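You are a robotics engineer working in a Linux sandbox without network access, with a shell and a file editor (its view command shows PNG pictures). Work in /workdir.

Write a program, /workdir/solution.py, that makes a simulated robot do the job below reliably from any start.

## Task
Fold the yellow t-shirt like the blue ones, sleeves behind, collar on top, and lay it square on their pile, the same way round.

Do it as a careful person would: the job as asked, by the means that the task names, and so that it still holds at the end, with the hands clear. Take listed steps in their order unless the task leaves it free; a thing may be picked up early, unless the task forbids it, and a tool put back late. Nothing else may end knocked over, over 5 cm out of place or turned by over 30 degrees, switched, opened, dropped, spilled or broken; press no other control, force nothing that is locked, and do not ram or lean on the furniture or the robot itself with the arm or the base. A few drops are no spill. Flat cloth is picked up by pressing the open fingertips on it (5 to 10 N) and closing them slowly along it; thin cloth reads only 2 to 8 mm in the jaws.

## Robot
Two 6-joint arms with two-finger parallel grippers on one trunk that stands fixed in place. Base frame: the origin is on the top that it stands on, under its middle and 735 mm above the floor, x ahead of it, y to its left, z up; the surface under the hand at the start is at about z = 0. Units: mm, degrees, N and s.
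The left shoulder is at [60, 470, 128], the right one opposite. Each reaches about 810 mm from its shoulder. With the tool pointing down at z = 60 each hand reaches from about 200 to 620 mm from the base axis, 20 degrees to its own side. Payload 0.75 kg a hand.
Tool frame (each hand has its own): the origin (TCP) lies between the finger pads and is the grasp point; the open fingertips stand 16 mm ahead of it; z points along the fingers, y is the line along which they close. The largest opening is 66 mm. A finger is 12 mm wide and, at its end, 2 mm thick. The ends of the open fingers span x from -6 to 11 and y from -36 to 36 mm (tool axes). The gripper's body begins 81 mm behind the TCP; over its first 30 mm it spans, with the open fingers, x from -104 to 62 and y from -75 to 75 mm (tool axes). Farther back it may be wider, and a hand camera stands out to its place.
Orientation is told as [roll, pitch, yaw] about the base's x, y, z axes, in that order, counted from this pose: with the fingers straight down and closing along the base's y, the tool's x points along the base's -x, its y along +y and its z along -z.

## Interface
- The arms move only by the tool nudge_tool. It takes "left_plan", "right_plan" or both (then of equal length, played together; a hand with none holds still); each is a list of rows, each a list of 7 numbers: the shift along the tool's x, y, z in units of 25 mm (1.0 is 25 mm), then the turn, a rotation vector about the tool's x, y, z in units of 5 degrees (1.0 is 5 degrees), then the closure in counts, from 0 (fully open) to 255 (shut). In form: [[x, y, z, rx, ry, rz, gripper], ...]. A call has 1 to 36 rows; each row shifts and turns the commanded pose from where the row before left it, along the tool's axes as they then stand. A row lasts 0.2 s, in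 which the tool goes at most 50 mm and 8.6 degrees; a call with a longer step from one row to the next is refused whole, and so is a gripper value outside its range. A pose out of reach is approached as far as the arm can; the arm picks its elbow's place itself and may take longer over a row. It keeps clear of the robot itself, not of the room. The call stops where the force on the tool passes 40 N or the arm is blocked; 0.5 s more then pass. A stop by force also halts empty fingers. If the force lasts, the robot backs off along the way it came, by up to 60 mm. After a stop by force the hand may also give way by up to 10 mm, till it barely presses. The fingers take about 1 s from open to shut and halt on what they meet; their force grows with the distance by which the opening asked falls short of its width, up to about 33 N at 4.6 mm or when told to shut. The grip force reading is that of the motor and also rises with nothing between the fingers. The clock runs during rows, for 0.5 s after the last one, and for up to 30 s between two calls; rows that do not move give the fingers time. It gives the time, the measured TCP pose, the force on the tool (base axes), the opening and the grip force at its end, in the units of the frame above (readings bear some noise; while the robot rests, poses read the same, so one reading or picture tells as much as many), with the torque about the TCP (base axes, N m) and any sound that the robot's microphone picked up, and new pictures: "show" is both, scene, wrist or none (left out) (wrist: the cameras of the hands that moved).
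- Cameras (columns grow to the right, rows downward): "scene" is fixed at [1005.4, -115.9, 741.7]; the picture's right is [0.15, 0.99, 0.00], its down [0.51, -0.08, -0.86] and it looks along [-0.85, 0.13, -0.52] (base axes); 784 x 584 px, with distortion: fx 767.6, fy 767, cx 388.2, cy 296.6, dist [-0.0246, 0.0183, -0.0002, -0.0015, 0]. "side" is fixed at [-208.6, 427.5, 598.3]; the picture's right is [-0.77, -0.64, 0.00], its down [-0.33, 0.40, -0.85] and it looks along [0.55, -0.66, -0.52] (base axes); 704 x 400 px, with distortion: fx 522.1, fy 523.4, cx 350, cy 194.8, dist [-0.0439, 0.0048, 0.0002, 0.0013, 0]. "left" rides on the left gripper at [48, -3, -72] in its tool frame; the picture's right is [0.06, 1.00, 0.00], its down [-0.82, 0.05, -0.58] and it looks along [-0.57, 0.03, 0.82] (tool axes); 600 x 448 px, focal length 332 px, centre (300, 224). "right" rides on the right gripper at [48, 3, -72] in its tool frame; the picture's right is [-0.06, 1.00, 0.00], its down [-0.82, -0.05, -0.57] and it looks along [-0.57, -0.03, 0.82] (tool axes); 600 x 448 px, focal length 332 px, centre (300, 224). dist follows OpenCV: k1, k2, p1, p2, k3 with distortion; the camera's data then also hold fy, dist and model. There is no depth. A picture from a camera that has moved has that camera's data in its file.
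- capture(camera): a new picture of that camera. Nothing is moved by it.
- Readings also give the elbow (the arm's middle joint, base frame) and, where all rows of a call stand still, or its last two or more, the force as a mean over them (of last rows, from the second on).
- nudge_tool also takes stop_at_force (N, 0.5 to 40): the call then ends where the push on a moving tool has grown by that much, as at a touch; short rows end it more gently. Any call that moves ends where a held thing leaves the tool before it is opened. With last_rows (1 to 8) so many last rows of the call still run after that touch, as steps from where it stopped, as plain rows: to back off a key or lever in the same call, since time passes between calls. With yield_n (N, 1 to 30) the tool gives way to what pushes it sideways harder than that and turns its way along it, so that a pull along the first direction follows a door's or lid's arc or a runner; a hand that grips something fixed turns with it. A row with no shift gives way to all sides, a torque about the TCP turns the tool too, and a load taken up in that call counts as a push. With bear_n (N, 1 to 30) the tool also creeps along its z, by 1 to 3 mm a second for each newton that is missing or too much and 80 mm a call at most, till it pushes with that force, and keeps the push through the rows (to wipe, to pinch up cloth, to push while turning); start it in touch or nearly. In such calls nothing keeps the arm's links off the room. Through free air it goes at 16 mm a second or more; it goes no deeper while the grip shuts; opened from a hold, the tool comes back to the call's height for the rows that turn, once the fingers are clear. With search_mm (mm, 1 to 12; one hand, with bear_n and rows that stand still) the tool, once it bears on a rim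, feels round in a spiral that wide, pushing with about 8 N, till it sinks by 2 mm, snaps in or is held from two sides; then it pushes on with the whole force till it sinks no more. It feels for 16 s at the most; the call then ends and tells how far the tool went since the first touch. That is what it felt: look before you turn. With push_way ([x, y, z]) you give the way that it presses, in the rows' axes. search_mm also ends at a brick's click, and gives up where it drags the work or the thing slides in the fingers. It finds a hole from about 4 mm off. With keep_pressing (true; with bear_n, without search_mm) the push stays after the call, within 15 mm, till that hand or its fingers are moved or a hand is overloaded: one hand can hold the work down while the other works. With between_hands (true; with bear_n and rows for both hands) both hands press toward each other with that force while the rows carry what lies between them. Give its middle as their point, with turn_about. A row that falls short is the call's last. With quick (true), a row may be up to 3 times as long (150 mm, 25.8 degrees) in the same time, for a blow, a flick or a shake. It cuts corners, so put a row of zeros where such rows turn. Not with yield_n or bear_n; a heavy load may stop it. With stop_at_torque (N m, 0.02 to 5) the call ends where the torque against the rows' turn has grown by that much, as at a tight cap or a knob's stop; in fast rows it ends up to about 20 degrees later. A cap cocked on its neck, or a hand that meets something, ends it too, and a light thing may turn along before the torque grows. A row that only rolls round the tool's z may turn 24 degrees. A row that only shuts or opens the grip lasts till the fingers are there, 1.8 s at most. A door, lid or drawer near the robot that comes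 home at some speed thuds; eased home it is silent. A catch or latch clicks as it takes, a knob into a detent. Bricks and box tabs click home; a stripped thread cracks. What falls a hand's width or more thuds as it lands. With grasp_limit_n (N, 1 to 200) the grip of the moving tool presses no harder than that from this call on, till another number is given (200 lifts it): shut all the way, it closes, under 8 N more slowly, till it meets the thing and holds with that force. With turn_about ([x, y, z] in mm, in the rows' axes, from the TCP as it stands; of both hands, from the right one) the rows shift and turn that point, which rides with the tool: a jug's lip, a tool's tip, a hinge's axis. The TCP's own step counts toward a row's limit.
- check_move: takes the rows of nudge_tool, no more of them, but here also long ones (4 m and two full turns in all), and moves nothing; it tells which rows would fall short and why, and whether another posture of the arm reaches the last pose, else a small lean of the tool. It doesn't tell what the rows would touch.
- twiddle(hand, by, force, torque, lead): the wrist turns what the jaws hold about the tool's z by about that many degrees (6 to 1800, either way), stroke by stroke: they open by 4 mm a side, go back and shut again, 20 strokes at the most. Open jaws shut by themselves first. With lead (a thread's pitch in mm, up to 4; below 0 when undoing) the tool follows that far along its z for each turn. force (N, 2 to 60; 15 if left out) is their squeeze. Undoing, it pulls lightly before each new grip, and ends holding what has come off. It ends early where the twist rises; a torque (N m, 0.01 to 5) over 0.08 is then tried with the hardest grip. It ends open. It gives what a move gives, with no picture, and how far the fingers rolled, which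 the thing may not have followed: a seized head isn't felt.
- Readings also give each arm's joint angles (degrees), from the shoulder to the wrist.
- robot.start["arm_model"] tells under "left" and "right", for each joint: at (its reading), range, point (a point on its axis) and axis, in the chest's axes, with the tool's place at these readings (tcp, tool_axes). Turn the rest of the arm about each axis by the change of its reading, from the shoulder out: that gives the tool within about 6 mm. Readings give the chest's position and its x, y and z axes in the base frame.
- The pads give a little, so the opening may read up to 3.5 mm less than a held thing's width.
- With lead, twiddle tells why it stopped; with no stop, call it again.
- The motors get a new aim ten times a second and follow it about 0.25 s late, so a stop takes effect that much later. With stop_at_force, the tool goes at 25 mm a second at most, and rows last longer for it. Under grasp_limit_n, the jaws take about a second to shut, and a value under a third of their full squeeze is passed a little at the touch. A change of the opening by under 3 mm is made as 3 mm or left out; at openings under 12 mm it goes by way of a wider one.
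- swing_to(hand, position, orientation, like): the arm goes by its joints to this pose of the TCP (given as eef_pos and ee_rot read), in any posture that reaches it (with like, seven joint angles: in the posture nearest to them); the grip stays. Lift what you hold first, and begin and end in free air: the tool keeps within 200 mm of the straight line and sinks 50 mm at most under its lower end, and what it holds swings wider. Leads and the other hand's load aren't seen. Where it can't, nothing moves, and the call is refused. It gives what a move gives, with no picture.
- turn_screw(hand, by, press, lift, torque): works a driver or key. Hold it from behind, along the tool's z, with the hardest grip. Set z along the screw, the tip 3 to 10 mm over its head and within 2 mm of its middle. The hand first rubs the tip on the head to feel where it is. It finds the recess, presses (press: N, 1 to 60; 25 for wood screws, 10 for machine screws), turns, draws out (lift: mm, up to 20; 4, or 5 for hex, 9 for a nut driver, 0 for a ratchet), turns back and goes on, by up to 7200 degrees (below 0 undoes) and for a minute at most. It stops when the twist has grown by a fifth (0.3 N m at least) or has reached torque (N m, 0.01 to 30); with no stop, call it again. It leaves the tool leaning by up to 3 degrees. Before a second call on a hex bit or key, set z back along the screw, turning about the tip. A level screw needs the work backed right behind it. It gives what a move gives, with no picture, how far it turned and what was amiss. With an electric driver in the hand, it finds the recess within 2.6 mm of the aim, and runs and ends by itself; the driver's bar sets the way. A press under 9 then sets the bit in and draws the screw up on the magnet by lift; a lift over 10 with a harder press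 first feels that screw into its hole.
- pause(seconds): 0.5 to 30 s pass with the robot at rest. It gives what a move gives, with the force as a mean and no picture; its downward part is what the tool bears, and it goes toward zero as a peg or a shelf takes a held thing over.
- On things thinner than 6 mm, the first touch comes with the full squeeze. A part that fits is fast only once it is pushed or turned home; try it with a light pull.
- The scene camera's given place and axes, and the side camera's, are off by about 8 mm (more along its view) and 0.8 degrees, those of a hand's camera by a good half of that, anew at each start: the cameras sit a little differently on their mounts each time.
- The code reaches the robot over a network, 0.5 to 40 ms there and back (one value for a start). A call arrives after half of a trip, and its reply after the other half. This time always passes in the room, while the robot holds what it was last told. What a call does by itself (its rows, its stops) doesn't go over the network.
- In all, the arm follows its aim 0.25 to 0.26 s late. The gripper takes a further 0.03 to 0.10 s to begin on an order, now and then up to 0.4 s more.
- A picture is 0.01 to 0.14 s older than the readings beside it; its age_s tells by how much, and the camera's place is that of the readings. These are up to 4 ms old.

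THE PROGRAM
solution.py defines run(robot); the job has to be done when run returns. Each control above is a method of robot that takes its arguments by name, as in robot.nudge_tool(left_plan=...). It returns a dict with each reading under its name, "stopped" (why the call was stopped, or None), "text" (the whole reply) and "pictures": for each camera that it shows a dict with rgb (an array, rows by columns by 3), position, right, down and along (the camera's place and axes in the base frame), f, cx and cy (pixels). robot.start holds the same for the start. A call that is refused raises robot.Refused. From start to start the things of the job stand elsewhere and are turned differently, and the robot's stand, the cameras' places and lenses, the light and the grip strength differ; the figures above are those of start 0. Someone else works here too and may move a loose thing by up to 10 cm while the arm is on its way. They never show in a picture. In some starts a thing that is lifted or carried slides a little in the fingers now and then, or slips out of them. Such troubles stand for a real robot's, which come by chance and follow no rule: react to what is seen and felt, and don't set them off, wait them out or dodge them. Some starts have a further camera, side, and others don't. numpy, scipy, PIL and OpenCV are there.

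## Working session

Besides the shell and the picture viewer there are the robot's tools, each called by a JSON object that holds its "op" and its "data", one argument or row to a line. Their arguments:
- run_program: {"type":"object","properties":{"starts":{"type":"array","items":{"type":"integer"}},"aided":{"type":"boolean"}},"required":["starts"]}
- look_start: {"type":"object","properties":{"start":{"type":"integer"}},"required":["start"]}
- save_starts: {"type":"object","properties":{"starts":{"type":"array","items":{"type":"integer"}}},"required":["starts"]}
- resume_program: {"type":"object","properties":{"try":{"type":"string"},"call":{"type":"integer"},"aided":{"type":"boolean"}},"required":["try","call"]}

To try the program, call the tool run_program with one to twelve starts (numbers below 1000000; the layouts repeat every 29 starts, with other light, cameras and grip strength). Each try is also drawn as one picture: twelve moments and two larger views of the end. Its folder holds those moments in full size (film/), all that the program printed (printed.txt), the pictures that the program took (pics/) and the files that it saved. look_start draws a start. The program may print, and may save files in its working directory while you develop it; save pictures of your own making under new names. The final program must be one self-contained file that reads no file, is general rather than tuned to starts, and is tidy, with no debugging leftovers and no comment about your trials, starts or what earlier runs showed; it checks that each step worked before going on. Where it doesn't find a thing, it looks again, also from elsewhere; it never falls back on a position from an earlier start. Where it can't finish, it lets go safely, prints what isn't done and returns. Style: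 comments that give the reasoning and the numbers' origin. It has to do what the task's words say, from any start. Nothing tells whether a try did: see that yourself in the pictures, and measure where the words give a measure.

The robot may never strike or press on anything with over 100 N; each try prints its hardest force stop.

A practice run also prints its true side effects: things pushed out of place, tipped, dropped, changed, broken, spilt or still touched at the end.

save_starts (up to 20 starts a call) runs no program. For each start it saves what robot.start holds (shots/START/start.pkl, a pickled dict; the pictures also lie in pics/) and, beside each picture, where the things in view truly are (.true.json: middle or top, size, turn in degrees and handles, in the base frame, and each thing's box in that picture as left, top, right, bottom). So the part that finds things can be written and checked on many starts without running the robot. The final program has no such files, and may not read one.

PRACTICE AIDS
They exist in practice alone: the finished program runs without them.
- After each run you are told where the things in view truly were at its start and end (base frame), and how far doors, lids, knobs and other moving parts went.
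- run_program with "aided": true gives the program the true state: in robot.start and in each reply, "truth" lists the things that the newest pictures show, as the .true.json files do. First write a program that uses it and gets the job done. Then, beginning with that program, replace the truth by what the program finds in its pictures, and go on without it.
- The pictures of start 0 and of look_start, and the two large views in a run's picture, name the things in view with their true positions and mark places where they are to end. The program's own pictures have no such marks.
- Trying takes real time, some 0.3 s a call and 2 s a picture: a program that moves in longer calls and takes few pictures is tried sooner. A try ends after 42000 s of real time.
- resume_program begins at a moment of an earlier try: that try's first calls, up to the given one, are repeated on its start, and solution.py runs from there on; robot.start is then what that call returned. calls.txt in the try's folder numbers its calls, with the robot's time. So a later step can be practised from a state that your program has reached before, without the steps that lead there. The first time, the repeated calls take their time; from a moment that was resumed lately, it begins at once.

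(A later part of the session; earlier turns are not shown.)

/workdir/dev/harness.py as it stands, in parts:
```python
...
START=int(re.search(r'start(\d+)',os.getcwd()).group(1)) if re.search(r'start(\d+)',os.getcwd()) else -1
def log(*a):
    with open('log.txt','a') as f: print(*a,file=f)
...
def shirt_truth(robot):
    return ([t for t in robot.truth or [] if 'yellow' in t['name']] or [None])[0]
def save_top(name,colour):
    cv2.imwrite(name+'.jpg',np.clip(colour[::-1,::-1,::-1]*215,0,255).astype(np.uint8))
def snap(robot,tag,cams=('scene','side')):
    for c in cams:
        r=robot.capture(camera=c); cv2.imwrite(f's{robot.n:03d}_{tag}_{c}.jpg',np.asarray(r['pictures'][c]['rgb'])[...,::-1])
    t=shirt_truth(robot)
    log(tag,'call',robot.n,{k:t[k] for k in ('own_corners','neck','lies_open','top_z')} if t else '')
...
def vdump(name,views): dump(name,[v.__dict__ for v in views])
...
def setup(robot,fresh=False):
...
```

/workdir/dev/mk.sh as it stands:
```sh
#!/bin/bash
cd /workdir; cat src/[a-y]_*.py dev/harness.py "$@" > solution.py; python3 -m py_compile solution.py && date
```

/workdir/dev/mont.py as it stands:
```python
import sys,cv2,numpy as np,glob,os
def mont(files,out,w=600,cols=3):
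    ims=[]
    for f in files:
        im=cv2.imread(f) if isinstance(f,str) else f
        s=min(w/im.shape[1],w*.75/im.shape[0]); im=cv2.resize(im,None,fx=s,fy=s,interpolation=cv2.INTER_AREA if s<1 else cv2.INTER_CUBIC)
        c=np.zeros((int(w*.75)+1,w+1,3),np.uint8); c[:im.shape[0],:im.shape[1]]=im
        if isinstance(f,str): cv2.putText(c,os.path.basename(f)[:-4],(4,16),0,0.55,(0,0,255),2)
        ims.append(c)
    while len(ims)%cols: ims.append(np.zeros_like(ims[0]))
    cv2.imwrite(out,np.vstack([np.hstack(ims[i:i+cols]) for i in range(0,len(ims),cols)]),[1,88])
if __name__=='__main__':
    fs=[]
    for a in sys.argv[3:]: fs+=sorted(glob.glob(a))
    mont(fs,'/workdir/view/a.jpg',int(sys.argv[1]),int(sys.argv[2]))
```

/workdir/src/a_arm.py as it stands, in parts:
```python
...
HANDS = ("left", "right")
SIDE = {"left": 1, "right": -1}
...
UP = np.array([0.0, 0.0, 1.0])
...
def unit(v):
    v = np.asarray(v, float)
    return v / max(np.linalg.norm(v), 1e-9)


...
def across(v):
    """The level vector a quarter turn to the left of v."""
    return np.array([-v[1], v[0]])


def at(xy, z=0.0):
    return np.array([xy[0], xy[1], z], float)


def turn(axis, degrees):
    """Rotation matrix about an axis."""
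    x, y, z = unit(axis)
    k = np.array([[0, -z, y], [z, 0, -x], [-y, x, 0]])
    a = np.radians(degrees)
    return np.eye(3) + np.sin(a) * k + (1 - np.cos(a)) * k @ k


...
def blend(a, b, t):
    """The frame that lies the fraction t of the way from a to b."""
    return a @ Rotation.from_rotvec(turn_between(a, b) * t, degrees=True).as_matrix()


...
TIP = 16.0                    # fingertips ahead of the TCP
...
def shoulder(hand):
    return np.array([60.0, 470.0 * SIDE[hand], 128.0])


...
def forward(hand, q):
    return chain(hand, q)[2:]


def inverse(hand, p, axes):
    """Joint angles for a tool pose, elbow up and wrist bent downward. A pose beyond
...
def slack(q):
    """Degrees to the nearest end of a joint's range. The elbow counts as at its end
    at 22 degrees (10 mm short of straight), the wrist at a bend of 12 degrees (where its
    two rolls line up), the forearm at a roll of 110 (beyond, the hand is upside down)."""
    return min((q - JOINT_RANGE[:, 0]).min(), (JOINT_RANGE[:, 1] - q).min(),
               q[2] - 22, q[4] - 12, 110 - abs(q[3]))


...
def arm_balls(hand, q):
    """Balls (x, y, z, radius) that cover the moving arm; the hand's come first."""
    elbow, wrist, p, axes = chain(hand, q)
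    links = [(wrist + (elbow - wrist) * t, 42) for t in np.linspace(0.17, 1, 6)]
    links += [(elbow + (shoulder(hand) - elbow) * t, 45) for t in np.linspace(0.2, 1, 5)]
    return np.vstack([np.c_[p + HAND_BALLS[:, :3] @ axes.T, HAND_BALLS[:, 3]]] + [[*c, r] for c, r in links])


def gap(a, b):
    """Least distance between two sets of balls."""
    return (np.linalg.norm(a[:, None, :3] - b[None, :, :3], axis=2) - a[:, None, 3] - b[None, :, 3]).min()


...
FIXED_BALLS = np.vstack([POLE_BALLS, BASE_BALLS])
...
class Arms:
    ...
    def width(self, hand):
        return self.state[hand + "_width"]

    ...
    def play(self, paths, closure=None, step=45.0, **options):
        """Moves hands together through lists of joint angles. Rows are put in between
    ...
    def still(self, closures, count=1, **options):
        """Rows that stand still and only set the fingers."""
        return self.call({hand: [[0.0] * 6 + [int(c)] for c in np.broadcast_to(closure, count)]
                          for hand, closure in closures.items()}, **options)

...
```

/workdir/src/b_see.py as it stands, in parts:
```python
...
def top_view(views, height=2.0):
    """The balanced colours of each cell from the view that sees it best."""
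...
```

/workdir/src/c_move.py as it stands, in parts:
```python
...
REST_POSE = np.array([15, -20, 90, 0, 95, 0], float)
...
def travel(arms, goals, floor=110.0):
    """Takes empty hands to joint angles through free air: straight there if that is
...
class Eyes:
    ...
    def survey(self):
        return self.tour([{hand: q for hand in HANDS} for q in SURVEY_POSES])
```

View /workdir/view/a.jpg

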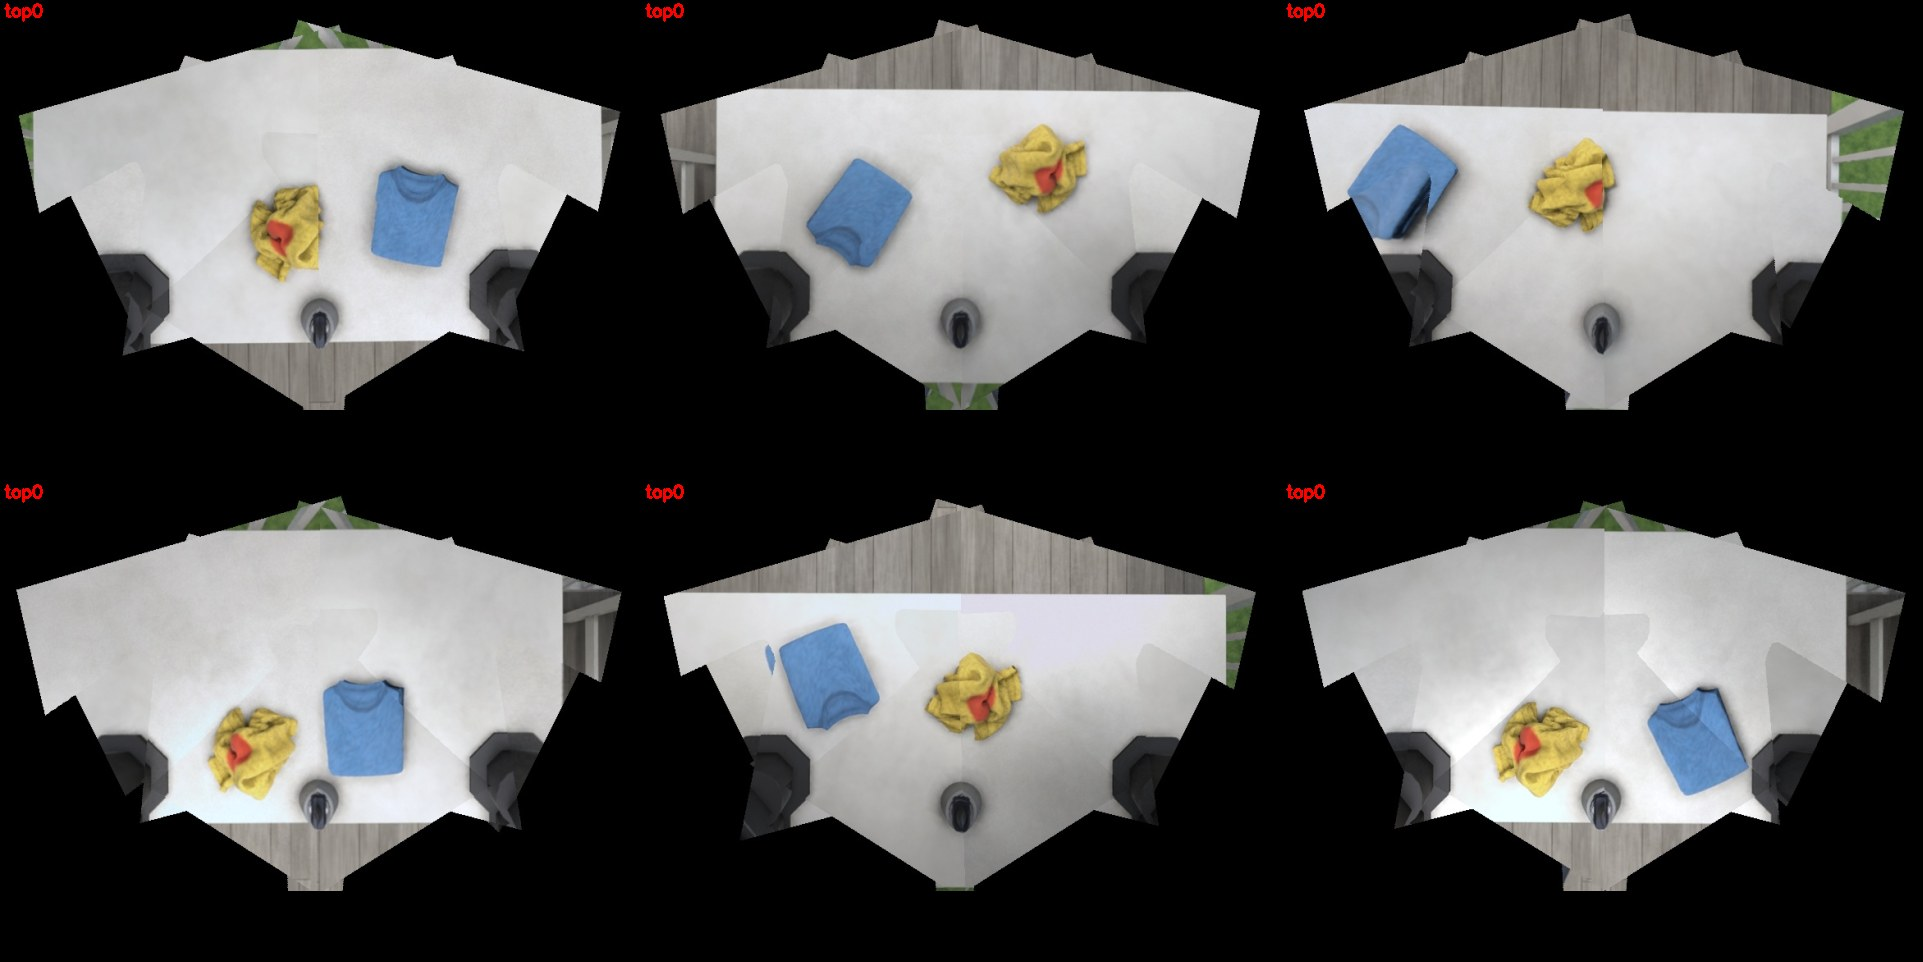

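```bash
cd /workdir; cat > src/d_grip.py <<'E'


# ---------------------------------------------------------------- gripping

SHUT = 255


def closure_for(opening):
    return int(round(255 * (1 - opening / 66.0)))


def tip_joints(hand, tip, axes):
    return inverse(hand, tip - TIP * axes[:, 2], axes)


def reaching(hand, tip, axes):
    """Joint angles that bring the fingertips to a place, the tool leaning away from its
    shoulder just as far as the reach demands."""
    axis = -at(across(tip[:2] - shoulder(hand)[:2]))
    tries = (tip_joints(hand, tip, turn(axis, lean) @ axes) for lean in range(0, 100, 2))
    best = None
    for q in tries:
        if slack(q) >= 5:
            return q
        best = q if best is None or slack(q) > slack(best) else best
    return best


def pinch_axes(closing, lean=0.0, pitch=0.0):
    """Tool axes for fingers that close along a level direction. Leaning about that direction
    keeps both tips on the table; pitching turns the fingers to point along it."""
    y = at(unit(closing))
    return turn(np.cross(y, UP), pitch) @ turn(y, lean) @ np.c_[np.cross(y, -UP), y, -UP]


def pinch_options(hand, xy, closing, height=0.0):
    """The ways for a hand to pinch at a place, as (cost, joint angles), the cheapest first."""
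    options = []
    for sign, lean in itertools.product((1, -1), range(-45, 46, 15)):
        axes = pinch_axes(sign * np.asarray(closing), lean)
        q, above = (tip_joints(hand, at(xy, height + up), axes) for up in (-8, 60))
        balls = arm_balls(hand, q)
        if min(slack(q), slack(above)) > 4 and gap(balls[:-5], FIXED_BALLS) > 3:
            options.append((abs(lean) + 0.1 * abs(q[5]) + max(0, 25 - slack(q)), tip_joints(hand, at(xy, height), axes)))
    return sorted(options, key=lambda option: option[0])


def choose_pinches(targets):
    """Joint angles for one or two hands to pinch at once at (place, closing direction, height)."""
    best = None
    for choice in itertools.product(*(pinch_options(hand, *target) for hand, target in targets.items())):
        joints = {hand: q for hand, (_, q) in zip(targets, choice)}
        room = gap(*(arm_balls(hand, q) for hand, q in joints.items())) if len(joints) > 1 else 99
        cost = sum(c for c, _ in choice) + max(0, 40 - room)
        if room > 10 and (best is None or cost < best[0]):
            best = cost, joints
    return best


def tip_of(hand, q):
    p, axes = forward(hand, q)
    return p + TIP * axes[:, 2], axes


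def carry(arms, tips, axes=None, step=40.0, **options):
    """Takes fingertips together along lists of places, the tools keeping their axes or
    turning evenly to the given ones."""
    start = {hand: tip_of(hand, arms.joints(hand)) for hand in tips}
    ways = {hand: np.vstack([start[hand][0], way]) for hand, way in tips.items()}
    lengths = np.max([np.linalg.norm(np.diff(way, axis=0), axis=1) for way in ways.values()], axis=0)
    along = np.r_[0, np.cumsum(lengths + 1e-6)]
    stops = np.concatenate([np.linspace(a, b, int((b - a) / step) + 2)[1:] for a, b in zip(along, along[1:])])
    paths = {}
    for hand, way in ways.items():
        first = start[hand][1]
        last = (axes or {}).get(hand, first)
        paths[hand] = [reaching(hand, np.array([np.interp(s, along, way[:, k]) for k in range(3)]),
                                blend(first, last, s / along[-1])) for s in stops]
    return arms.play(paths, step=step + 8, **options)


def pinch(arms, joints, opening=50.0, force=6.0, hover=110.0):
    """Presses open fingertips on the cloth and closes them. Returns each hand's reading."""
    poses = {hand: tip_of(hand, q) for hand, q in joints.items()}
    goals = {hand: REST_POSE for hand in HANDS if hand not in joints and arms.closure[hand] < SHUT}
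    goals.update({hand: reaching(hand, tip + UP * hover, axes) for hand, (tip, axes) in poses.items()})
    travel(arms, goals, floor=hover - 30)
    ajar = {hand: closure_for(opening) for hand in joints}
    for height in (25, 8):
        carry(arms, {hand: [tip + UP * height] for hand, (tip, _) in poses.items()},
              {hand: axes for hand, (_, axes) in poses.items()}, closure=ajar)
    arms.still(ajar, 2, bear_n=force)
    arms.still({hand: np.linspace(ajar[hand], SHUT, 5)[1:] for hand in joints}, 4, bear_n=force)
    return {hand: arms.width(hand) for hand in joints}
E
cat > dev/e4.py <<'E'
def run(robot):
    robot,arms,eyes=setup(robot)
    t=shirt_truth(robot); c=np.array(t['centre'][:2]); tips=sorted([np.array(p[:2]) for p in t['own_corners'][2:]],key=lambda p:-p[1])
    radial,opening={10:(1,50),4:(0,50),0:(1,66),20:(1,35),21:(0,35),1:(1,50)}[START]
    T={}
    for h,p in zip(HANDS,tips):
        d=unit(p-c); T[h]=(p-d*(12 if radial else 14),d if radial else across(d),0)
    cost,J=choose_pinches(T); log(cost,J)
    log('pinch',pinch(arms,J,opening,hover=130)); snap(robot,'pinch',HANDS)
    tp={h:tip_of(h,arms.joints(h))[0] for h in HANDS}
    carry(arms,{h:[tp[h]+UP*100,[300,130*SIDE[h],330],[300,200*SIDE[h],480]] for h in HANDS}); snap(robot,'up',('scene',))
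    carry(arms,{h:[[300,240*SIDE[h],480]] for h in HANDS}); snap(robot,'s480',('scene',))
    carry(arms,{h:[[300,265*SIDE[h],480]] for h in HANDS}); snap(robot,'s530',('scene','side','left','right'))
    carry(arms,{h:[[480,255*SIDE[h],430],[480,255*SIDE[h],330],[130,255*SIDE[h],30]] for h in HANDS}); snap(robot,'laid',('scene',))
    arms.still({h:0 for h in HANDS})
    carry(arms,{h:[[130,275*SIDE[h],160]] for h in HANDS})
    views=eyes.survey(); vdump('v1',views); save_top('top1',top_view(views)[0]); snap(robot,'end',('scene',))
E
dev/mk.sh dev/e4.py
```

```text
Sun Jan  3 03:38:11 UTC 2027
```

{"op": "run_program", "data": {
  "starts": [10,4,0,20,21,1],
  "aided": true
}}

```text
start 10: the program ran to its end; ended at 35 s after 27 calls; force stops 1, the hardest at 41 N; side effects: none; picture: runs/008_start10/film.png
truly, at the start (base frame, mm): yellow t-shirt middle [216.0, 73.0, 31.0], its own corners (two of the hem, then the upper outer ends) [[192.0, 50.0, 8.0], [218.0, 54.0, 1.0], [305.0, 18.0, 1.0], [151.0, 153.0, 2.0]], the middle of its top edge [249.0, 106.0, 2.0], 22% lying open; folded blue t-shirt middle [249.0, -233.0, 31.0], turned -102.0 degrees; folded blue t-shirt middle [251.0, -236.0, 10.0], turned -103.0 degrees
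truly, at the end (base frame, mm): yellow t-shirt middle [314.0, -236.0, 42.0], its own corners (two of the hem, then the upper outer ends) [[470.0, -300.0, 2.0], [338.0, -274.0, 46.0], [157.0, -260.0, 50.0], [426.0, -244.0, 1.0]], the middle of its top edge [328.0, -140.0, 57.0], 38% lying open; folded blue t-shirt middle [275.0, -238.0, 31.0], turned -97.0 degrees; folded blue t-shirt middle [269.0, -238.0, 10.0], turned -100.0 degrees

start 4: the program ran to its end; ended at 35 s after 27 calls; force stops 0; side effects: none; picture: runs/008_start4/film.png
truly, at the start (base frame, mm): yellow t-shirt middle [321.0, 76.0, 31.0], its own corners (two of the hem, then the upper outer ends) [[354.0, 82.0, 8.0], [330.0, 93.0, 1.0], [280.0, 172.0, 1.0], [328.0, -27.0, 2.0]], the middle of its top edge [274.0, 68.0, 2.0], 22% lying open; folded blue t-shirt middle [321.0, 482.0, 31.0], turned 55.0 degrees; folded blue t-shirt middle [320.0, 485.0, 10.0], turned 54.0 degrees
truly, at the end (base frame, mm): yellow t-shirt middle [325.0, 253.0, 15.0], its own corners (two of the hem, then the upper outer ends) [[421.0, 217.0, 2.0], [362.0, 210.0, 9.0], [158.0, 301.0, 2.0], [480.0, 274.0, 1.0]], the middle of its top edge [323.0, 138.0, 2.0], 39% lying open; folded blue t-shirt middle [321.0, 482.0, 31.0], turned 55.0 degrees; folded blue t-shirt middle [320.0, 485.0, 10.0], turned 54.0 degrees

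start 0: the program ran to its end; ended at 41 s after 27 calls; force stops 0; side effects: none; picture: runs/008_start0/film.png
truly, at the start (base frame, mm): yellow t-shirt middle [210.0, -41.0, 31.0], its own corners (two of the hem, then the upper outer ends) [[180.0, -57.0, 8.0], [206.0, -60.0, 1.0], [280.0, -119.0, 1.0], [169.0, 54.0, 2.0]], the middle of its top edge [251.0, -18.0, 2.0], 21% lying open; folded blue t-shirt middle [271.0, -322.0, 31.0], turned -55.0 degrees; folded blue t-shirt middle [274.0, -322.0, 10.0], turned -56.0 degrees
truly, at the end (base frame, mm): yellow t-shirt middle [180.0, 303.0, 14.0], its own corners (two of the hem, then the upper outer ends) [[308.0, 165.0, 2.0], [-9.0, 183.0, 13.0], [194.0, 243.0, 34.0], [205.0, 510.0, 9.0]], the middle of its top edge [234.0, 301.0, 7.0], 44% lying open; folded blue t-shirt middle [281.0, -326.0, 31.0], turned -52.0 degrees; folded blue t-shirt middle [275.0, -322.0, 10.0], turned -56.0 degrees

start 20: the program ran to its end; ended at 32 s after 27 calls; force stops 2, the hardest at 40 N; side effects: none; picture: runs/008_start20/film.png
truly, at the start (base frame, mm): yellow t-shirt middle [257.0, -32.0, 31.0], its own corners (two of the hem, then the upper outer ends) [[291.0, -33.0, 8.0], [269.0, -17.0, 1.0], [231.0, 69.0, 1.0], [248.0, -136.0, 2.0]], the middle of its top edge [210.0, -33.0, 2.0], 22% lying open; folded blue t-shirt middle [303.0, 320.0, 31.0], turned 112.0 degrees; folded blue t-shirt middle [300.0, 321.0, 10.0], turned 110.0 degrees
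truly, at the end (base frame, mm): yellow t-shirt middle [371.0, -170.0, 19.0], its own corners (two of the hem, then the upper outer ends) [[400.0, -27.0, 2.0], [394.0, -17.0, 16.0], [332.0, -265.0, 40.0], [393.0, -208.0, 1.0]], the middle of its top edge [282.0, -189.0, 2.0], 28% lying open; folded blue t-shirt middle [303.0, 320.0, 31.0], turned 112.0 degrees; folded blue t-shirt middle [300.0, 321.0, 10.0], turned 110.0 degrees

start 21: the program ran to its end; ended at 37 s after 27 calls; force stops 0; side effects: none; picture: runs/008_start21/film.png
truly, at the start (base frame, mm): yellow t-shirt middle [146.0, 36.0, 31.0], its own corners (two of the hem, then the upper outer ends) [[115.0, 21.0, 8.0], [142.0, 17.0, 1.0], [213.0, -44.0, 1.0], [109.0, 132.0, 2.0]], the middle of its top edge [188.0, 57.0, 2.0], 21% lying open; folded blue t-shirt middle [271.0, -274.0, 31.0], turned -79.0 degrees; folded blue t-shirt middle [274.0, -276.0, 10.0], turned -80.0 degrees
truly, at the end (base frame, mm): yellow t-shirt middle [367.0, 258.0, 18.0], its own corners (two of the hem, then the upper outer ends) [[474.0, 228.0, 49.0], [349.0, 324.0, 2.0], [428.0, 238.0, 1.0], [131.0, 270.0, 6.0]], the middle of its top edge [369.0, 255.0, 31.0], 30% lying open; folded blue t-shirt middle [271.0, -274.0, 31.0], turned -79.0 degrees; folded blue t-shirt middle [274.0, -276.0, 10.0], turned -80.0 degrees

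start 1: the program ran to its end; ended at 33 s after 27 calls; force stops 0; side effects: none; picture: runs/008_start1/film.png
truly, at the start (base frame, mm): yellow t-shirt middle [304.0, 53.0, 31.0], its own corners (two of the hem, then the upper outer ends) [[338.0, 52.0, 8.0], [316.0, 68.0, 1.0], [278.0, 153.0, 1.0], [295.0, -51.0, 2.0]], the middle of its top edge [257.0, 51.0, 2.0], 21% lying open; folded blue t-shirt middle [315.0, 444.0, 31.0], turned 82.0 degrees; folded blue t-shirt middle [313.0, 446.0, 10.0], turned 81.0 degrees
truly, at the end (base frame, mm): yellow t-shirt middle [345.0, -417.0, 23.0], its own corners (two of the hem, then the upper outer ends) [[408.0, -428.0, 1.0], [437.0, -327.0, 2.0], [261.0, -431.0, 5.0], [325.0, -268.0, 25.0]], the middle of its top edge [246.0, -435.0, 7.0], 29% lying open; folded blue t-shirt middle [315.0, 444.0, 31.0], turned 82.0 degrees; folded blue t-shirt middle [313.0, 446.0, 10.0], turned 81.0 degrees
```

```bash
cd /workdir; cut -c1-330 runs/008_start10/log.txt | grep -v own_corners; for s in 4 0 20 21 1; do echo $s; grep -E 'stopped|reach|left the|slip|^pinch \{' runs/008_start$s/log.txt | cut -c1-260; done; python3 dev/mont.py 380 5 runs/008_start{10,4,0,20,21,1}/{*pinch_left.jpg,*pinch_right.jpg,*up_scene.jpg,*s480_scene.jpg,*s530_scene.jpg}
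```

```text
22.47991057813733 {'left': array([ 73.2,  10.7, 120.2,  -0. ,  49.1, -67.7]), 'right': array([64.6, 46.1, 58.9,  0. , 75. ,  6.3])}
  c1 t=4.3 (+4.3 sim, 3 real) 18  l:[160, 142, 150] F[0, -1, 4] w66.0 r:[296, 14, 145] F[-10, -20, -6] w66.0 
  c2 t=5.4 (+1.1 sim, 4 real) 3  l:[156, 141, 43] F[0, -1, 5] w49.9 r:[297, 15, 49] F[1, 2, 3] w49.9 
  c3 t=6.2 (+0.8 sim, 10 real) 1  l:[156, 139, 26] F[0, -1, 6] w49.9 r:[296, 14, 28] F[0, 3, 4] w49.9 
  c4 t=7.1 (+0.9 sim, 15 real) 2 {'bear_n': 6.0} l:[156, 138, 25] F[0, 0, 8] w49.9 r:[296, 14, 23] F[0, 0, 6] w49.9 
  c5 t=14.0 (+6.9 sim, 109 real) 4 {'bear_n': 6.0} l:[158, 138, 21] F[1, -1, 8] w3.4 r:[295, 16, 22] F[1, 4, 10] w7.8 
pinch {'left': 3.4, 'right': 7.8}
  c8 t=17.5 (+3.5 sim, 44 real) 15  l:[298, 198, 485] F[-1, 0, -6] w2.5 r:[296, -210, 480] F[-1, 0, -7] w7.4 
  c10 t=18.6 (+1.1 sim, 12 real) 2  l:[293, 239, 498] F[7, -13, 12] w3.1 r:[289, -251, 495] F[2, 8, -1] w7.4 
  c12 t=19.9 (+1.3 sim, 14 real) 1  l:[296, 280, 497] F[-4, 2, -13] w0.0 r:[292, -290, 494] F[3, 2, 6] w7.4 ['stopped in row 1 (left hand): the held thing left the tool; the commanded pose is now the measured one']
  c17 t=25.0 (+5.1 sim, 66 real) 21  l:[133, 256, 52] F[1, -1, -7] w0.0 r:[145, -261, 60] F[-2, 1, -4] w7.1 ['stops so far: 1, the hardest at 41 N', 'stopped in row 21 (right hand): the force on the tool passed its limit at 41 N (the readings are from after the stop); the commanded pose is now the m']
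  c19 t=27.0 (+2.0 sim, 22 real) 1  l:[134, 256, 54] F[-1, 0, -2] w66.0 r:[144, -260, 60] F[-3, 1, 2] w66.0 ['stops so far: 1, the hardest at 41 N']
  c20 t=28.3 (+1.3 sim, 10 real) 4  l:[127, 278, 175] F[1, -1, -4] w66.0 r:[134, -291, 171] F[1, 1, -5] w66.0 ['stops so far: 1, the hardest at 41 N']
  c21 t=32.7 (+4.4 sim, 4 real) 19  l:[243, 160, 427] F[-3, 5, -9] w66.0 r:[244, -174, 421] F[-2, -5, -9] w66.0 ['stops so far: 1, the hardest at 41 N']
  c24 t=34.5 (+1.8 sim, 1 real) 6  l:[346, 276, 390] F[0, -1, 3] w66.0 r:[340, -289, 389] F[0, 0, 4] w66.0 ['stops so far: 1, the hardest at 41 N']
4
pinch {'left': 6.5, 'right': 3.7}
  c12 t=20.7 (+1.5 sim, 16 real) 1  l:[302, 290, 489] F[0, -2, 2] w4.7 r:[306, -275, 498] F[3, 0, 5] w0.0 ['stopped in row 1 (right hand): the held thing left the tool; the commanded pose is now the measured one']
0
pinch {'left': 2.5, 'right': 7.8}
20
pinch {'left': 8.3, 'right': 2.2}
  c10 t=16.4 (+1.1 sim, 15 real) 2  l:[276, 188, 486] F[-1, -10, 0] w3.2 r:[274, -183, 486] F[-7, 3, -18] w1.9 ['stops so far: 1, the hardest at 40 N', 'stopped in row 2 (right hand): the force on the tool passed its limit at 40 N (the readings are from after 
  c12 t=17.6 (+1.2 sim, 19 real) 3  l:[276, 189, 478] F[-2, -8, -5] w3.2 r:[271, -184, 481] F[-8, 4, -16] w1.9 ['stops so far: 2, the hardest at 40 N', 'stopped in row 3 (right hand): the force on the tool passed its limit at 40 N (the readings are from after 
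  c17 t=19.5 (+1.9 sim, 27 real) 21  l:[382, 184, 456] F[-4, -7, -6] w2.9 r:[381, -178, 458] F[11, 16, 11] w1.9 ['stops so far: 3, the hardest at 40 N', 'stopped in row 6 (left hand): the arm was blocked; the commanded pose is now the measured one']
21
pinch {'left': 2.2, 'right': 6.1}
  c10 t=18.5 (+1.7 sim, 14 real) 2  l:[304, 251, 495] F[-3, 4, -7] w2.2 r:[305, -257, 494] F[4, 2, 8] w0.0 ['stopped in row 2 (right hand): the held thing left the tool; the commanded pose is now the measured one']
  c17 t=24.4 (+5.1 sim, 47 real) 22  l:[132, 260, 46] F[0, 0, 5] w2.2 r:[147, -270, 57] F[7, 2, 0] w0.0 ["right hand out of reach, approached as far as the arm can: row 22 (row 22: the arm would meet the robot's body; short by 24.0 mm and 0.0 degrees)"]
1
pinch {'left': 8.6, 'right': 4.0}
  c17 t=21.8 (+4.3 sim, 60 real) 21  l:[307, 290, 196] F[-3, 0, -3] w0.0 r:[312, -292, 193] F[-3, -2, -2] w1.8 ['stopped in row 16 (left hand): the held thing left the tool; the commanded pose is now the measured one']
```

View /workdir/view/a.jpg

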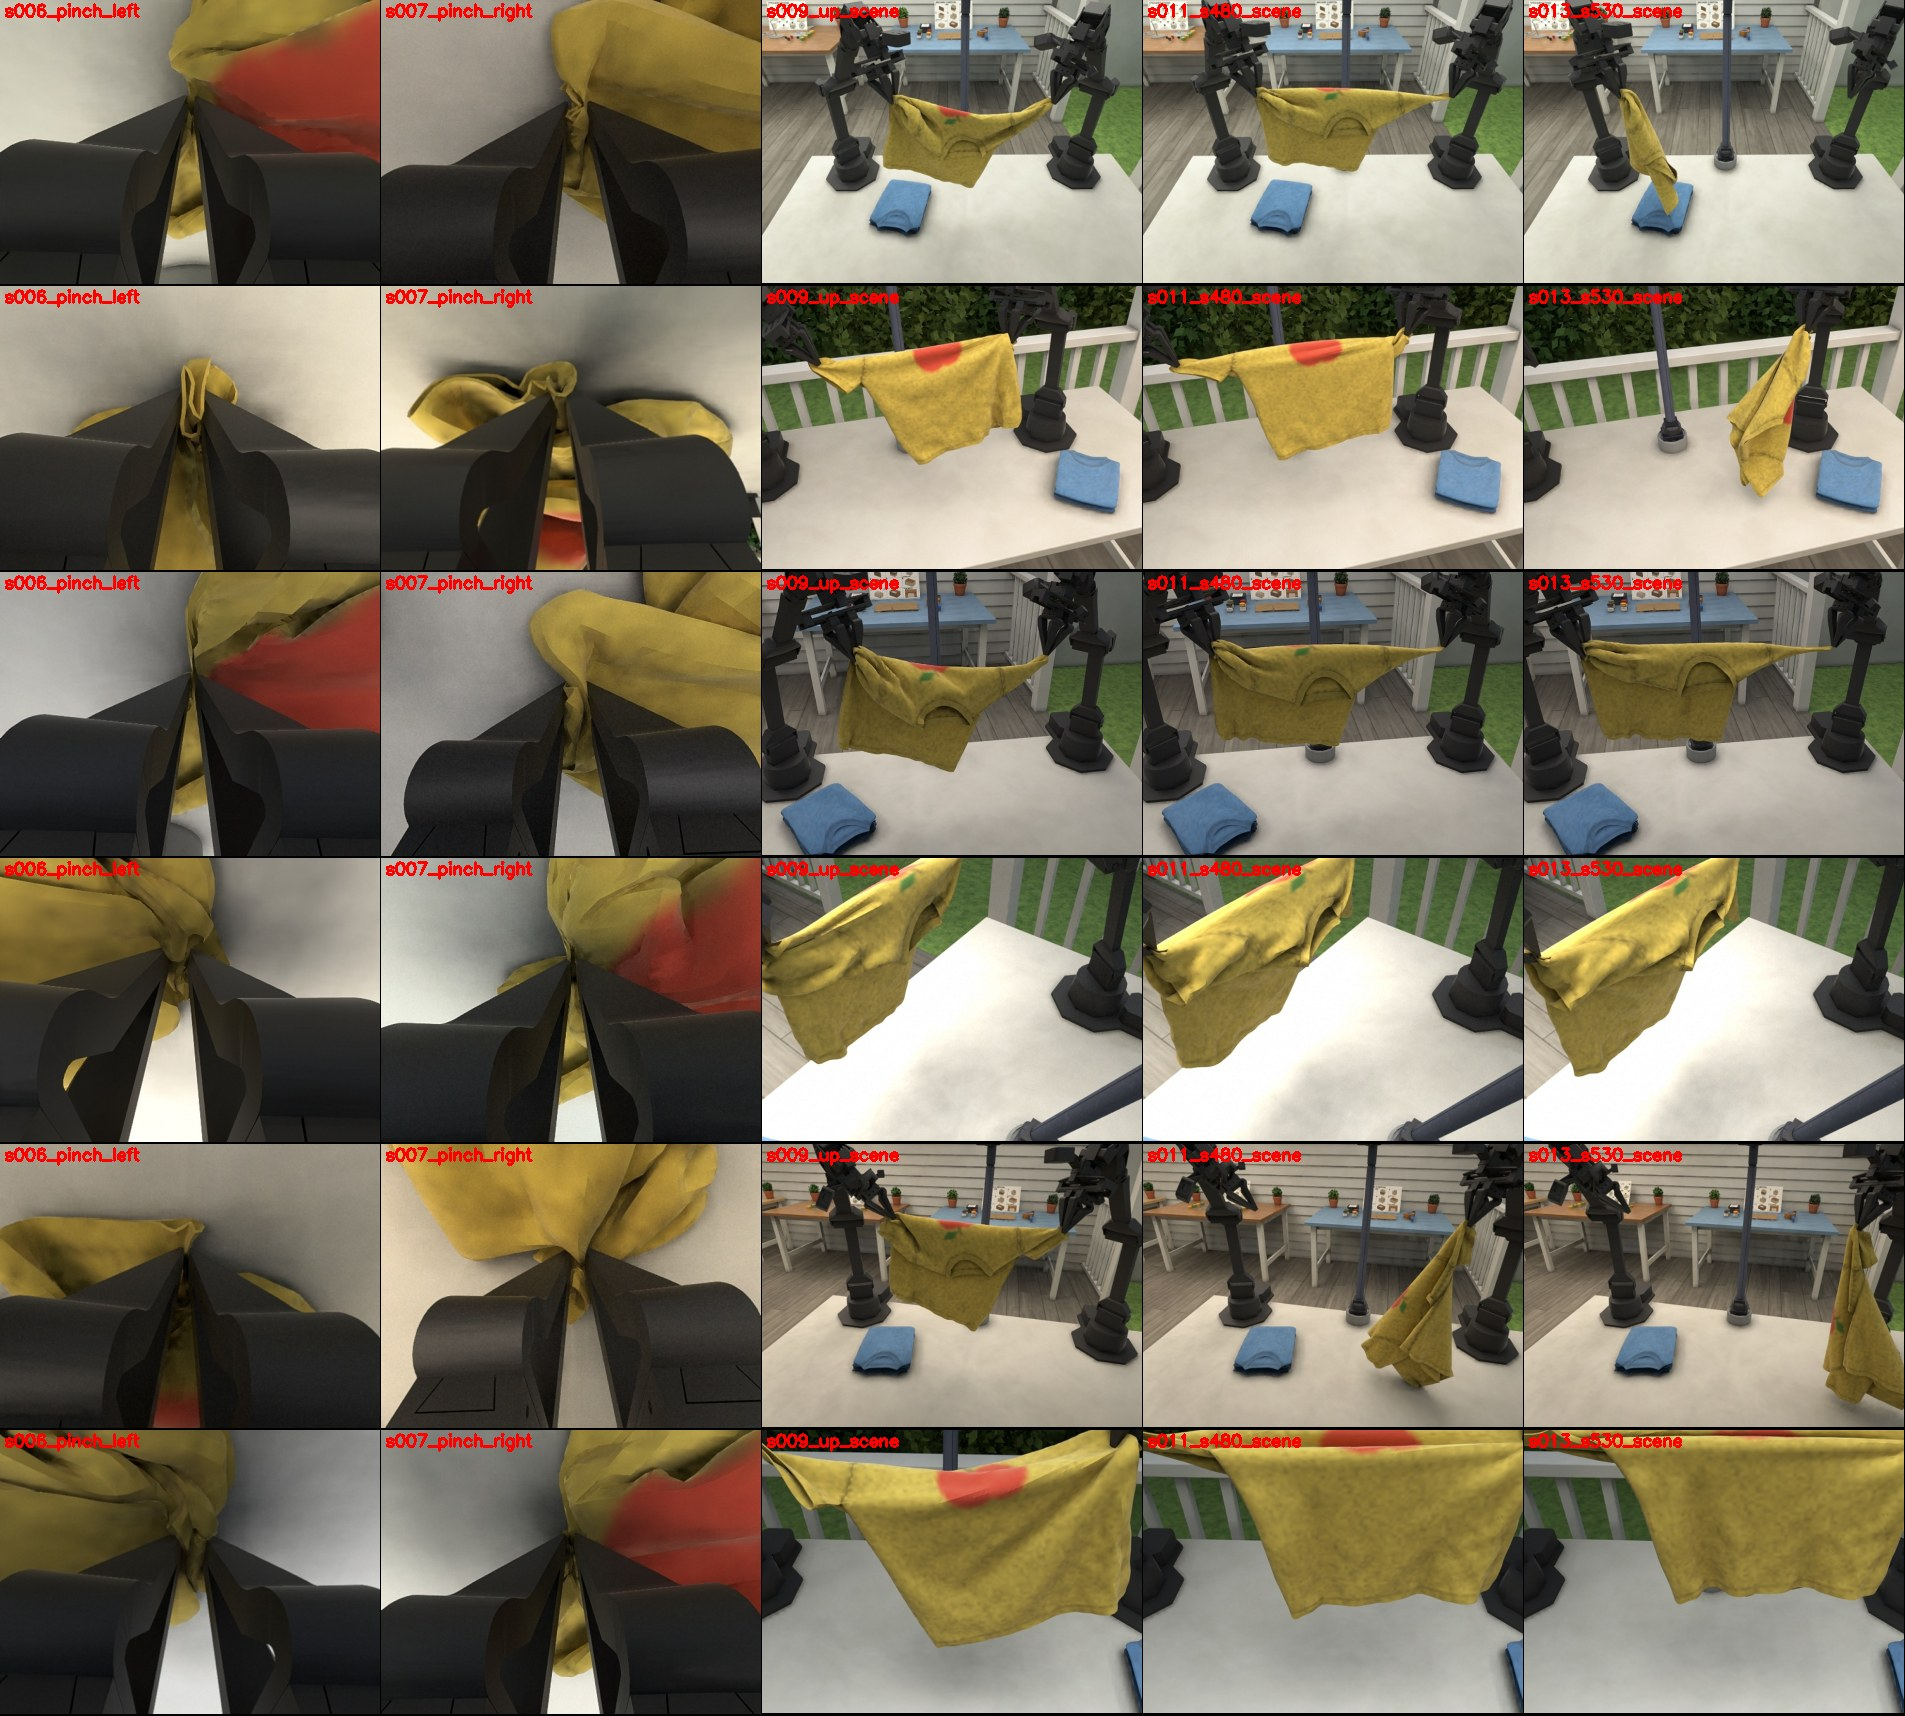

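```bash
cd /workdir; cat > dev/e5.py <<'E'
def tips_now(arms): return {h:tip_of(h,arms.joints(h))[0] for h in HANDS}
def look(robot,eyes,tag):
    views=eyes.survey(); vdump('v_'+tag,views); save_top('top_'+tag,top_view(views)[0]); snap(robot,tag,('scene',))
def run(robot):
    robot,arms,eyes=setup(robot)
    t=shirt_truth(robot); c=np.array(t['centre'][:2]); tips=sorted([np.array(p[:2]) for p in t['own_corners'][2:]],key=lambda p:-p[1])
    T={}
    for h,p in zip(HANDS,tips):
        d=unit(p-c); T[h]=(p-d*7,across(d),0)
    cost,J=choose_pinches(T)
    log('pinch',pinch(arms,J,40,hover=130))
    tp=tips_now(arms)
    carry(arms,{h:[tp[h]+UP*80,[450,120*SIDE[h],380],[450,150*SIDE[h],380]] for h in HANDS}); snap(robot,'up',('scene',))
    carry(arms,{h:[[450,280*SIDE[h],380]] for h in HANDS},step=5,stop_at_force={4:3,1:4,20:5,19:6,15:4,11:5}[START]); snap(robot,'taut',('scene','side'))
    tp=tips_now(arms); w=(tp['left'][1]-tp['right'][1])/2-8; log('half',w)
    y0=-30
    carry(arms,{h:[[490,y0+w*SIDE[h],330],[440,y0+w*SIDE[h],270],[170,y0+w*SIDE[h],25]] for h in HANDS}); snap(robot,'laid',('scene',))
    arms.still({h:closure_for(40) for h in HANDS})
    carry(arms,{h:[[170,y0+w*SIDE[h],130]] for h in HANDS},closure={h:0 for h in HANDS})
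    look(robot,eyes,'1')
    t=shirt_truth(robot); a,b=sorted([np.array(p[:2]) for p in t['own_corners'][:2]],key=lambda p:-p[1])
    u=unit(a-b); n=across(u); n=n if n@(np.array(t['centre'][:2])-a)>0 else -n
    cost,J=choose_pinches({'left':(a-u*14+n*10,n,0),'right':(b+u*14+n*10,n,0)})
    log('pinch',pinch(arms,J,44,hover=80)); snap(robot,'hem',HANDS)
    tp=tips_now(arms); w=np.linalg.norm(tp['left']-tp['right'])/2; log('half',w)
    carry(arms,{h:[tp[h]+UP*60,[330,y0+w*SIDE[h],300],[400,y0+w*SIDE[h],500]] for h in HANDS}); snap(robot,'hang',('scene','side'))
    carry(arms,{h:[[550,y0+w*SIDE[h],480],[500,y0+w*SIDE[h],400],[150,y0+w*SIDE[h],70],[85,y0+w*SIDE[h],15]] for h in HANDS}); snap(robot,'laid2',('scene',))
    arms.still({h:closure_for(40) for h in HANDS})
    carry(arms,{h:[[85,y0+w*SIDE[h],130]] for h in HANDS},closure={h:0 for h in HANDS})
    look(robot,eyes,'2')
E
rm cal/4.pkl; dev/mk.sh dev/e5.py
```

```text
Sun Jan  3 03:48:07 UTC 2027
```

{"op": "run_program", "data": {
  "starts": [4,1,20,19,15,11],
  "aided": true
}}

```text
start 4: the program ran to its end; ended at 113 s after 75 calls; force stops 0; side effects: none; picture: runs/009_start4/film.png
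truly, at the start (base frame, mm): yellow t-shirt middle [321.0, 76.0, 31.0], its own corners (two of the hem, then the upper outer ends) [[354.0, 82.0, 8.0], [330.0, 93.0, 1.0], [280.0, 172.0, 1.0], [328.0, -27.0, 2.0]], the middle of its top edge [274.0, 68.0, 2.0], 22% lying open; folded blue t-shirt middle [321.0, 482.0, 31.0], turned 55.0 degrees; folded blue t-shirt middle [320.0, 485.0, 10.0], turned 54.0 degrees
truly, at the end (base frame, mm): yellow t-shirt middle [346.0, -62.0, 14.0], its own corners (two of the hem, then the upper outer ends) [[309.0, -161.0, 23.0], [333.0, 98.0, 2.0], [461.0, 91.0, 2.0], [340.0, -164.0, 9.0]], the middle of its top edge [446.0, -134.0, 3.0], 41% lying open; folded blue t-shirt middle [321.0, 482.0, 31.0], turned 55.0 degrees; folded blue t-shirt middle [320.0, 485.0, 10.0], turned 54.0 degrees

start 1: the program ran to its end; ended at 71 s after 43 calls; force stops 0; side effects: none; picture: runs/009_start1/film.png
truly, at the start (base frame, mm): yellow t-shirt middle [304.0, 53.0, 31.0], its own corners (two of the hem, then the upper outer ends) [[338.0, 52.0, 8.0], [316.0, 68.0, 1.0], [278.0, 153.0, 1.0], [295.0, -51.0, 2.0]], the middle of its top edge [257.0, 51.0, 2.0], 21% lying open; folded blue t-shirt middle [315.0, 444.0, 31.0], turned 82.0 degrees; folded blue t-shirt middle [313.0, 446.0, 10.0], turned 81.0 degrees
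truly, at the end (base frame, mm): yellow t-shirt middle [333.0, -53.0, 11.0], its own corners (two of the hem, then the upper outer ends) [[246.0, -111.0, 44.0], [135.0, 55.0, 22.0], [453.0, 147.0, 7.0], [481.0, -161.0, 11.0]], the middle of its top edge [487.0, -93.0, 4.0], 64% lying open; folded blue t-shirt middle [315.0, 444.0, 31.0], turned 82.0 degrees; folded blue t-shirt middle [313.0, 446.0, 10.0], turned 81.0 degrees

start 20: the program ran to its end; ended at 68 s after 43 calls; force stops 0; side effects: none; picture: runs/009_start20/film.png
truly, at the start (base frame, mm): yellow t-shirt middle [257.0, -32.0, 31.0], its own corners (two of the hem, then the upper outer ends) [[291.0, -33.0, 8.0], [269.0, -17.0, 1.0], [231.0, 69.0, 1.0], [248.0, -136.0, 2.0]], the middle of its top edge [210.0, -33.0, 2.0], 22% lying open; folded blue t-shirt middle [303.0, 320.0, 31.0], turned 112.0 degrees; folded blue t-shirt middle [300.0, 321.0, 10.0], turned 110.0 degrees
truly, at the end (base frame, mm): yellow t-shirt middle [295.0, -6.0, 8.0], its own corners (two of the hem, then the upper outer ends) [[90.0, -165.0, 15.0], [85.0, 111.0, 11.0], [416.0, 130.0, 29.0], [372.0, -145.0, 1.0]], the middle of its top edge [490.0, -2.0, 6.0], 77% lying open; folded blue t-shirt middle [303.0, 320.0, 31.0], turned 112.0 degrees; folded blue t-shirt middle [300.0, 321.0, 10.0], turned 110.0 degrees

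start 19: the program ran to its end; ended at 104 s after 73 calls; force stops 0; side effects: none; picture: runs/009_start19/film.png
truly, at the start (base frame, mm): yellow t-shirt middle [313.0, 55.0, 31.0], its own corners (two of the hem, then the upper outer ends) [[343.0, 70.0, 8.0], [317.0, 74.0, 1.0], [245.0, 134.0, 1.0], [352.0, -41.0, 2.0]], the middle of its top edge [272.0, 33.0, 2.0], 22% lying open; folded blue t-shirt middle [380.0, 393.0, 31.0], turned 91.0 degrees; folded blue t-shirt middle [377.0, 396.0, 10.0], turned 90.0 degrees
truly, at the end (base frame, mm): yellow t-shirt middle [282.0, -3.0, 6.0], its own corners (two of the hem, then the upper outer ends) [[83.0, -161.0, 25.0], [68.0, 112.0, 12.0], [350.0, 99.0, 1.0], [378.0, -175.0, 1.0]], the middle of its top edge [471.0, 5.0, 2.0], 85% lying open; folded blue t-shirt middle [380.0, 393.0, 31.0], turned 91.0 degrees; folded blue t-shirt middle [377.0, 396.0, 10.0], turned 90.0 degrees

start 15: the program ran to its end; ended at 115 s after 74 calls; force stops 0; side effects: none; picture: runs/009_start15/film.png
truly, at the start (base frame, mm): yellow t-shirt middle [273.0, 66.0, 31.0], its own corners (two of the hem, then the upper outer ends) [[303.0, 82.0, 8.0], [277.0, 85.0, 1.0], [204.0, 144.0, 1.0], [313.0, -29.0, 2.0]], the middle of its top edge [232.0, 44.0, 2.0], 21% lying open; folded blue t-shirt middle [394.0, 415.0, 31.0], turned 119.0 degrees; folded blue t-shirt middle [391.0, 416.0, 10.0], turned 118.0 degrees
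truly, at the end (base frame, mm): yellow t-shirt middle [340.0, -46.0, 10.0], its own corners (two of the hem, then the upper outer ends) [[216.0, -153.0, 37.0], [185.0, 61.0, 42.0], [466.0, 144.0, 1.0], [469.0, -170.0, 2.0]], the middle of its top edge [522.0, -88.0, 8.0], 67% lying open; folded blue t-shirt middle [394.0, 415.0, 31.0], turned 119.0 degrees; folded blue t-shirt middle [391.0, 416.0, 10.0], turned 118.0 degrees

start 11: the program ran to its end; ended at 98 s after 73 calls; force stops 0; side effects: none; picture: runs/009_start11/film.png
truly, at the start (base frame, mm): yellow t-shirt middle [291.0, -48.0, 31.0], its own corners (two of the hem, then the upper outer ends) [[321.0, -32.0, 8.0], [294.0, -29.0, 1.0], [221.0, 29.0, 1.0], [332.0, -142.0, 2.0]], the middle of its top edge [250.0, -71.0, 2.0], 21% lying open; folded blue t-shirt middle [286.0, 370.0, 31.0], turned 113.0 degrees; folded blue t-shirt middle [283.0, 371.0, 10.0], turned 112.0 degrees
truly, at the end (base frame, mm): yellow t-shirt middle [350.0, -45.0, 11.0], its own corners (two of the hem, then the upper outer ends) [[187.0, -124.0, 35.0], [145.0, 73.0, 9.0], [450.0, 111.0, 1.0], [477.0, -163.0, 24.0]], the middle of its top edge [515.0, -81.0, -1.0], 64% lying open; folded blue t-shirt middle [286.0, 370.0, 31.0], turned 113.0 degrees; folded blue t-shirt middle [283.0, 371.0, 10.0], turned 112.0 degrees
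```

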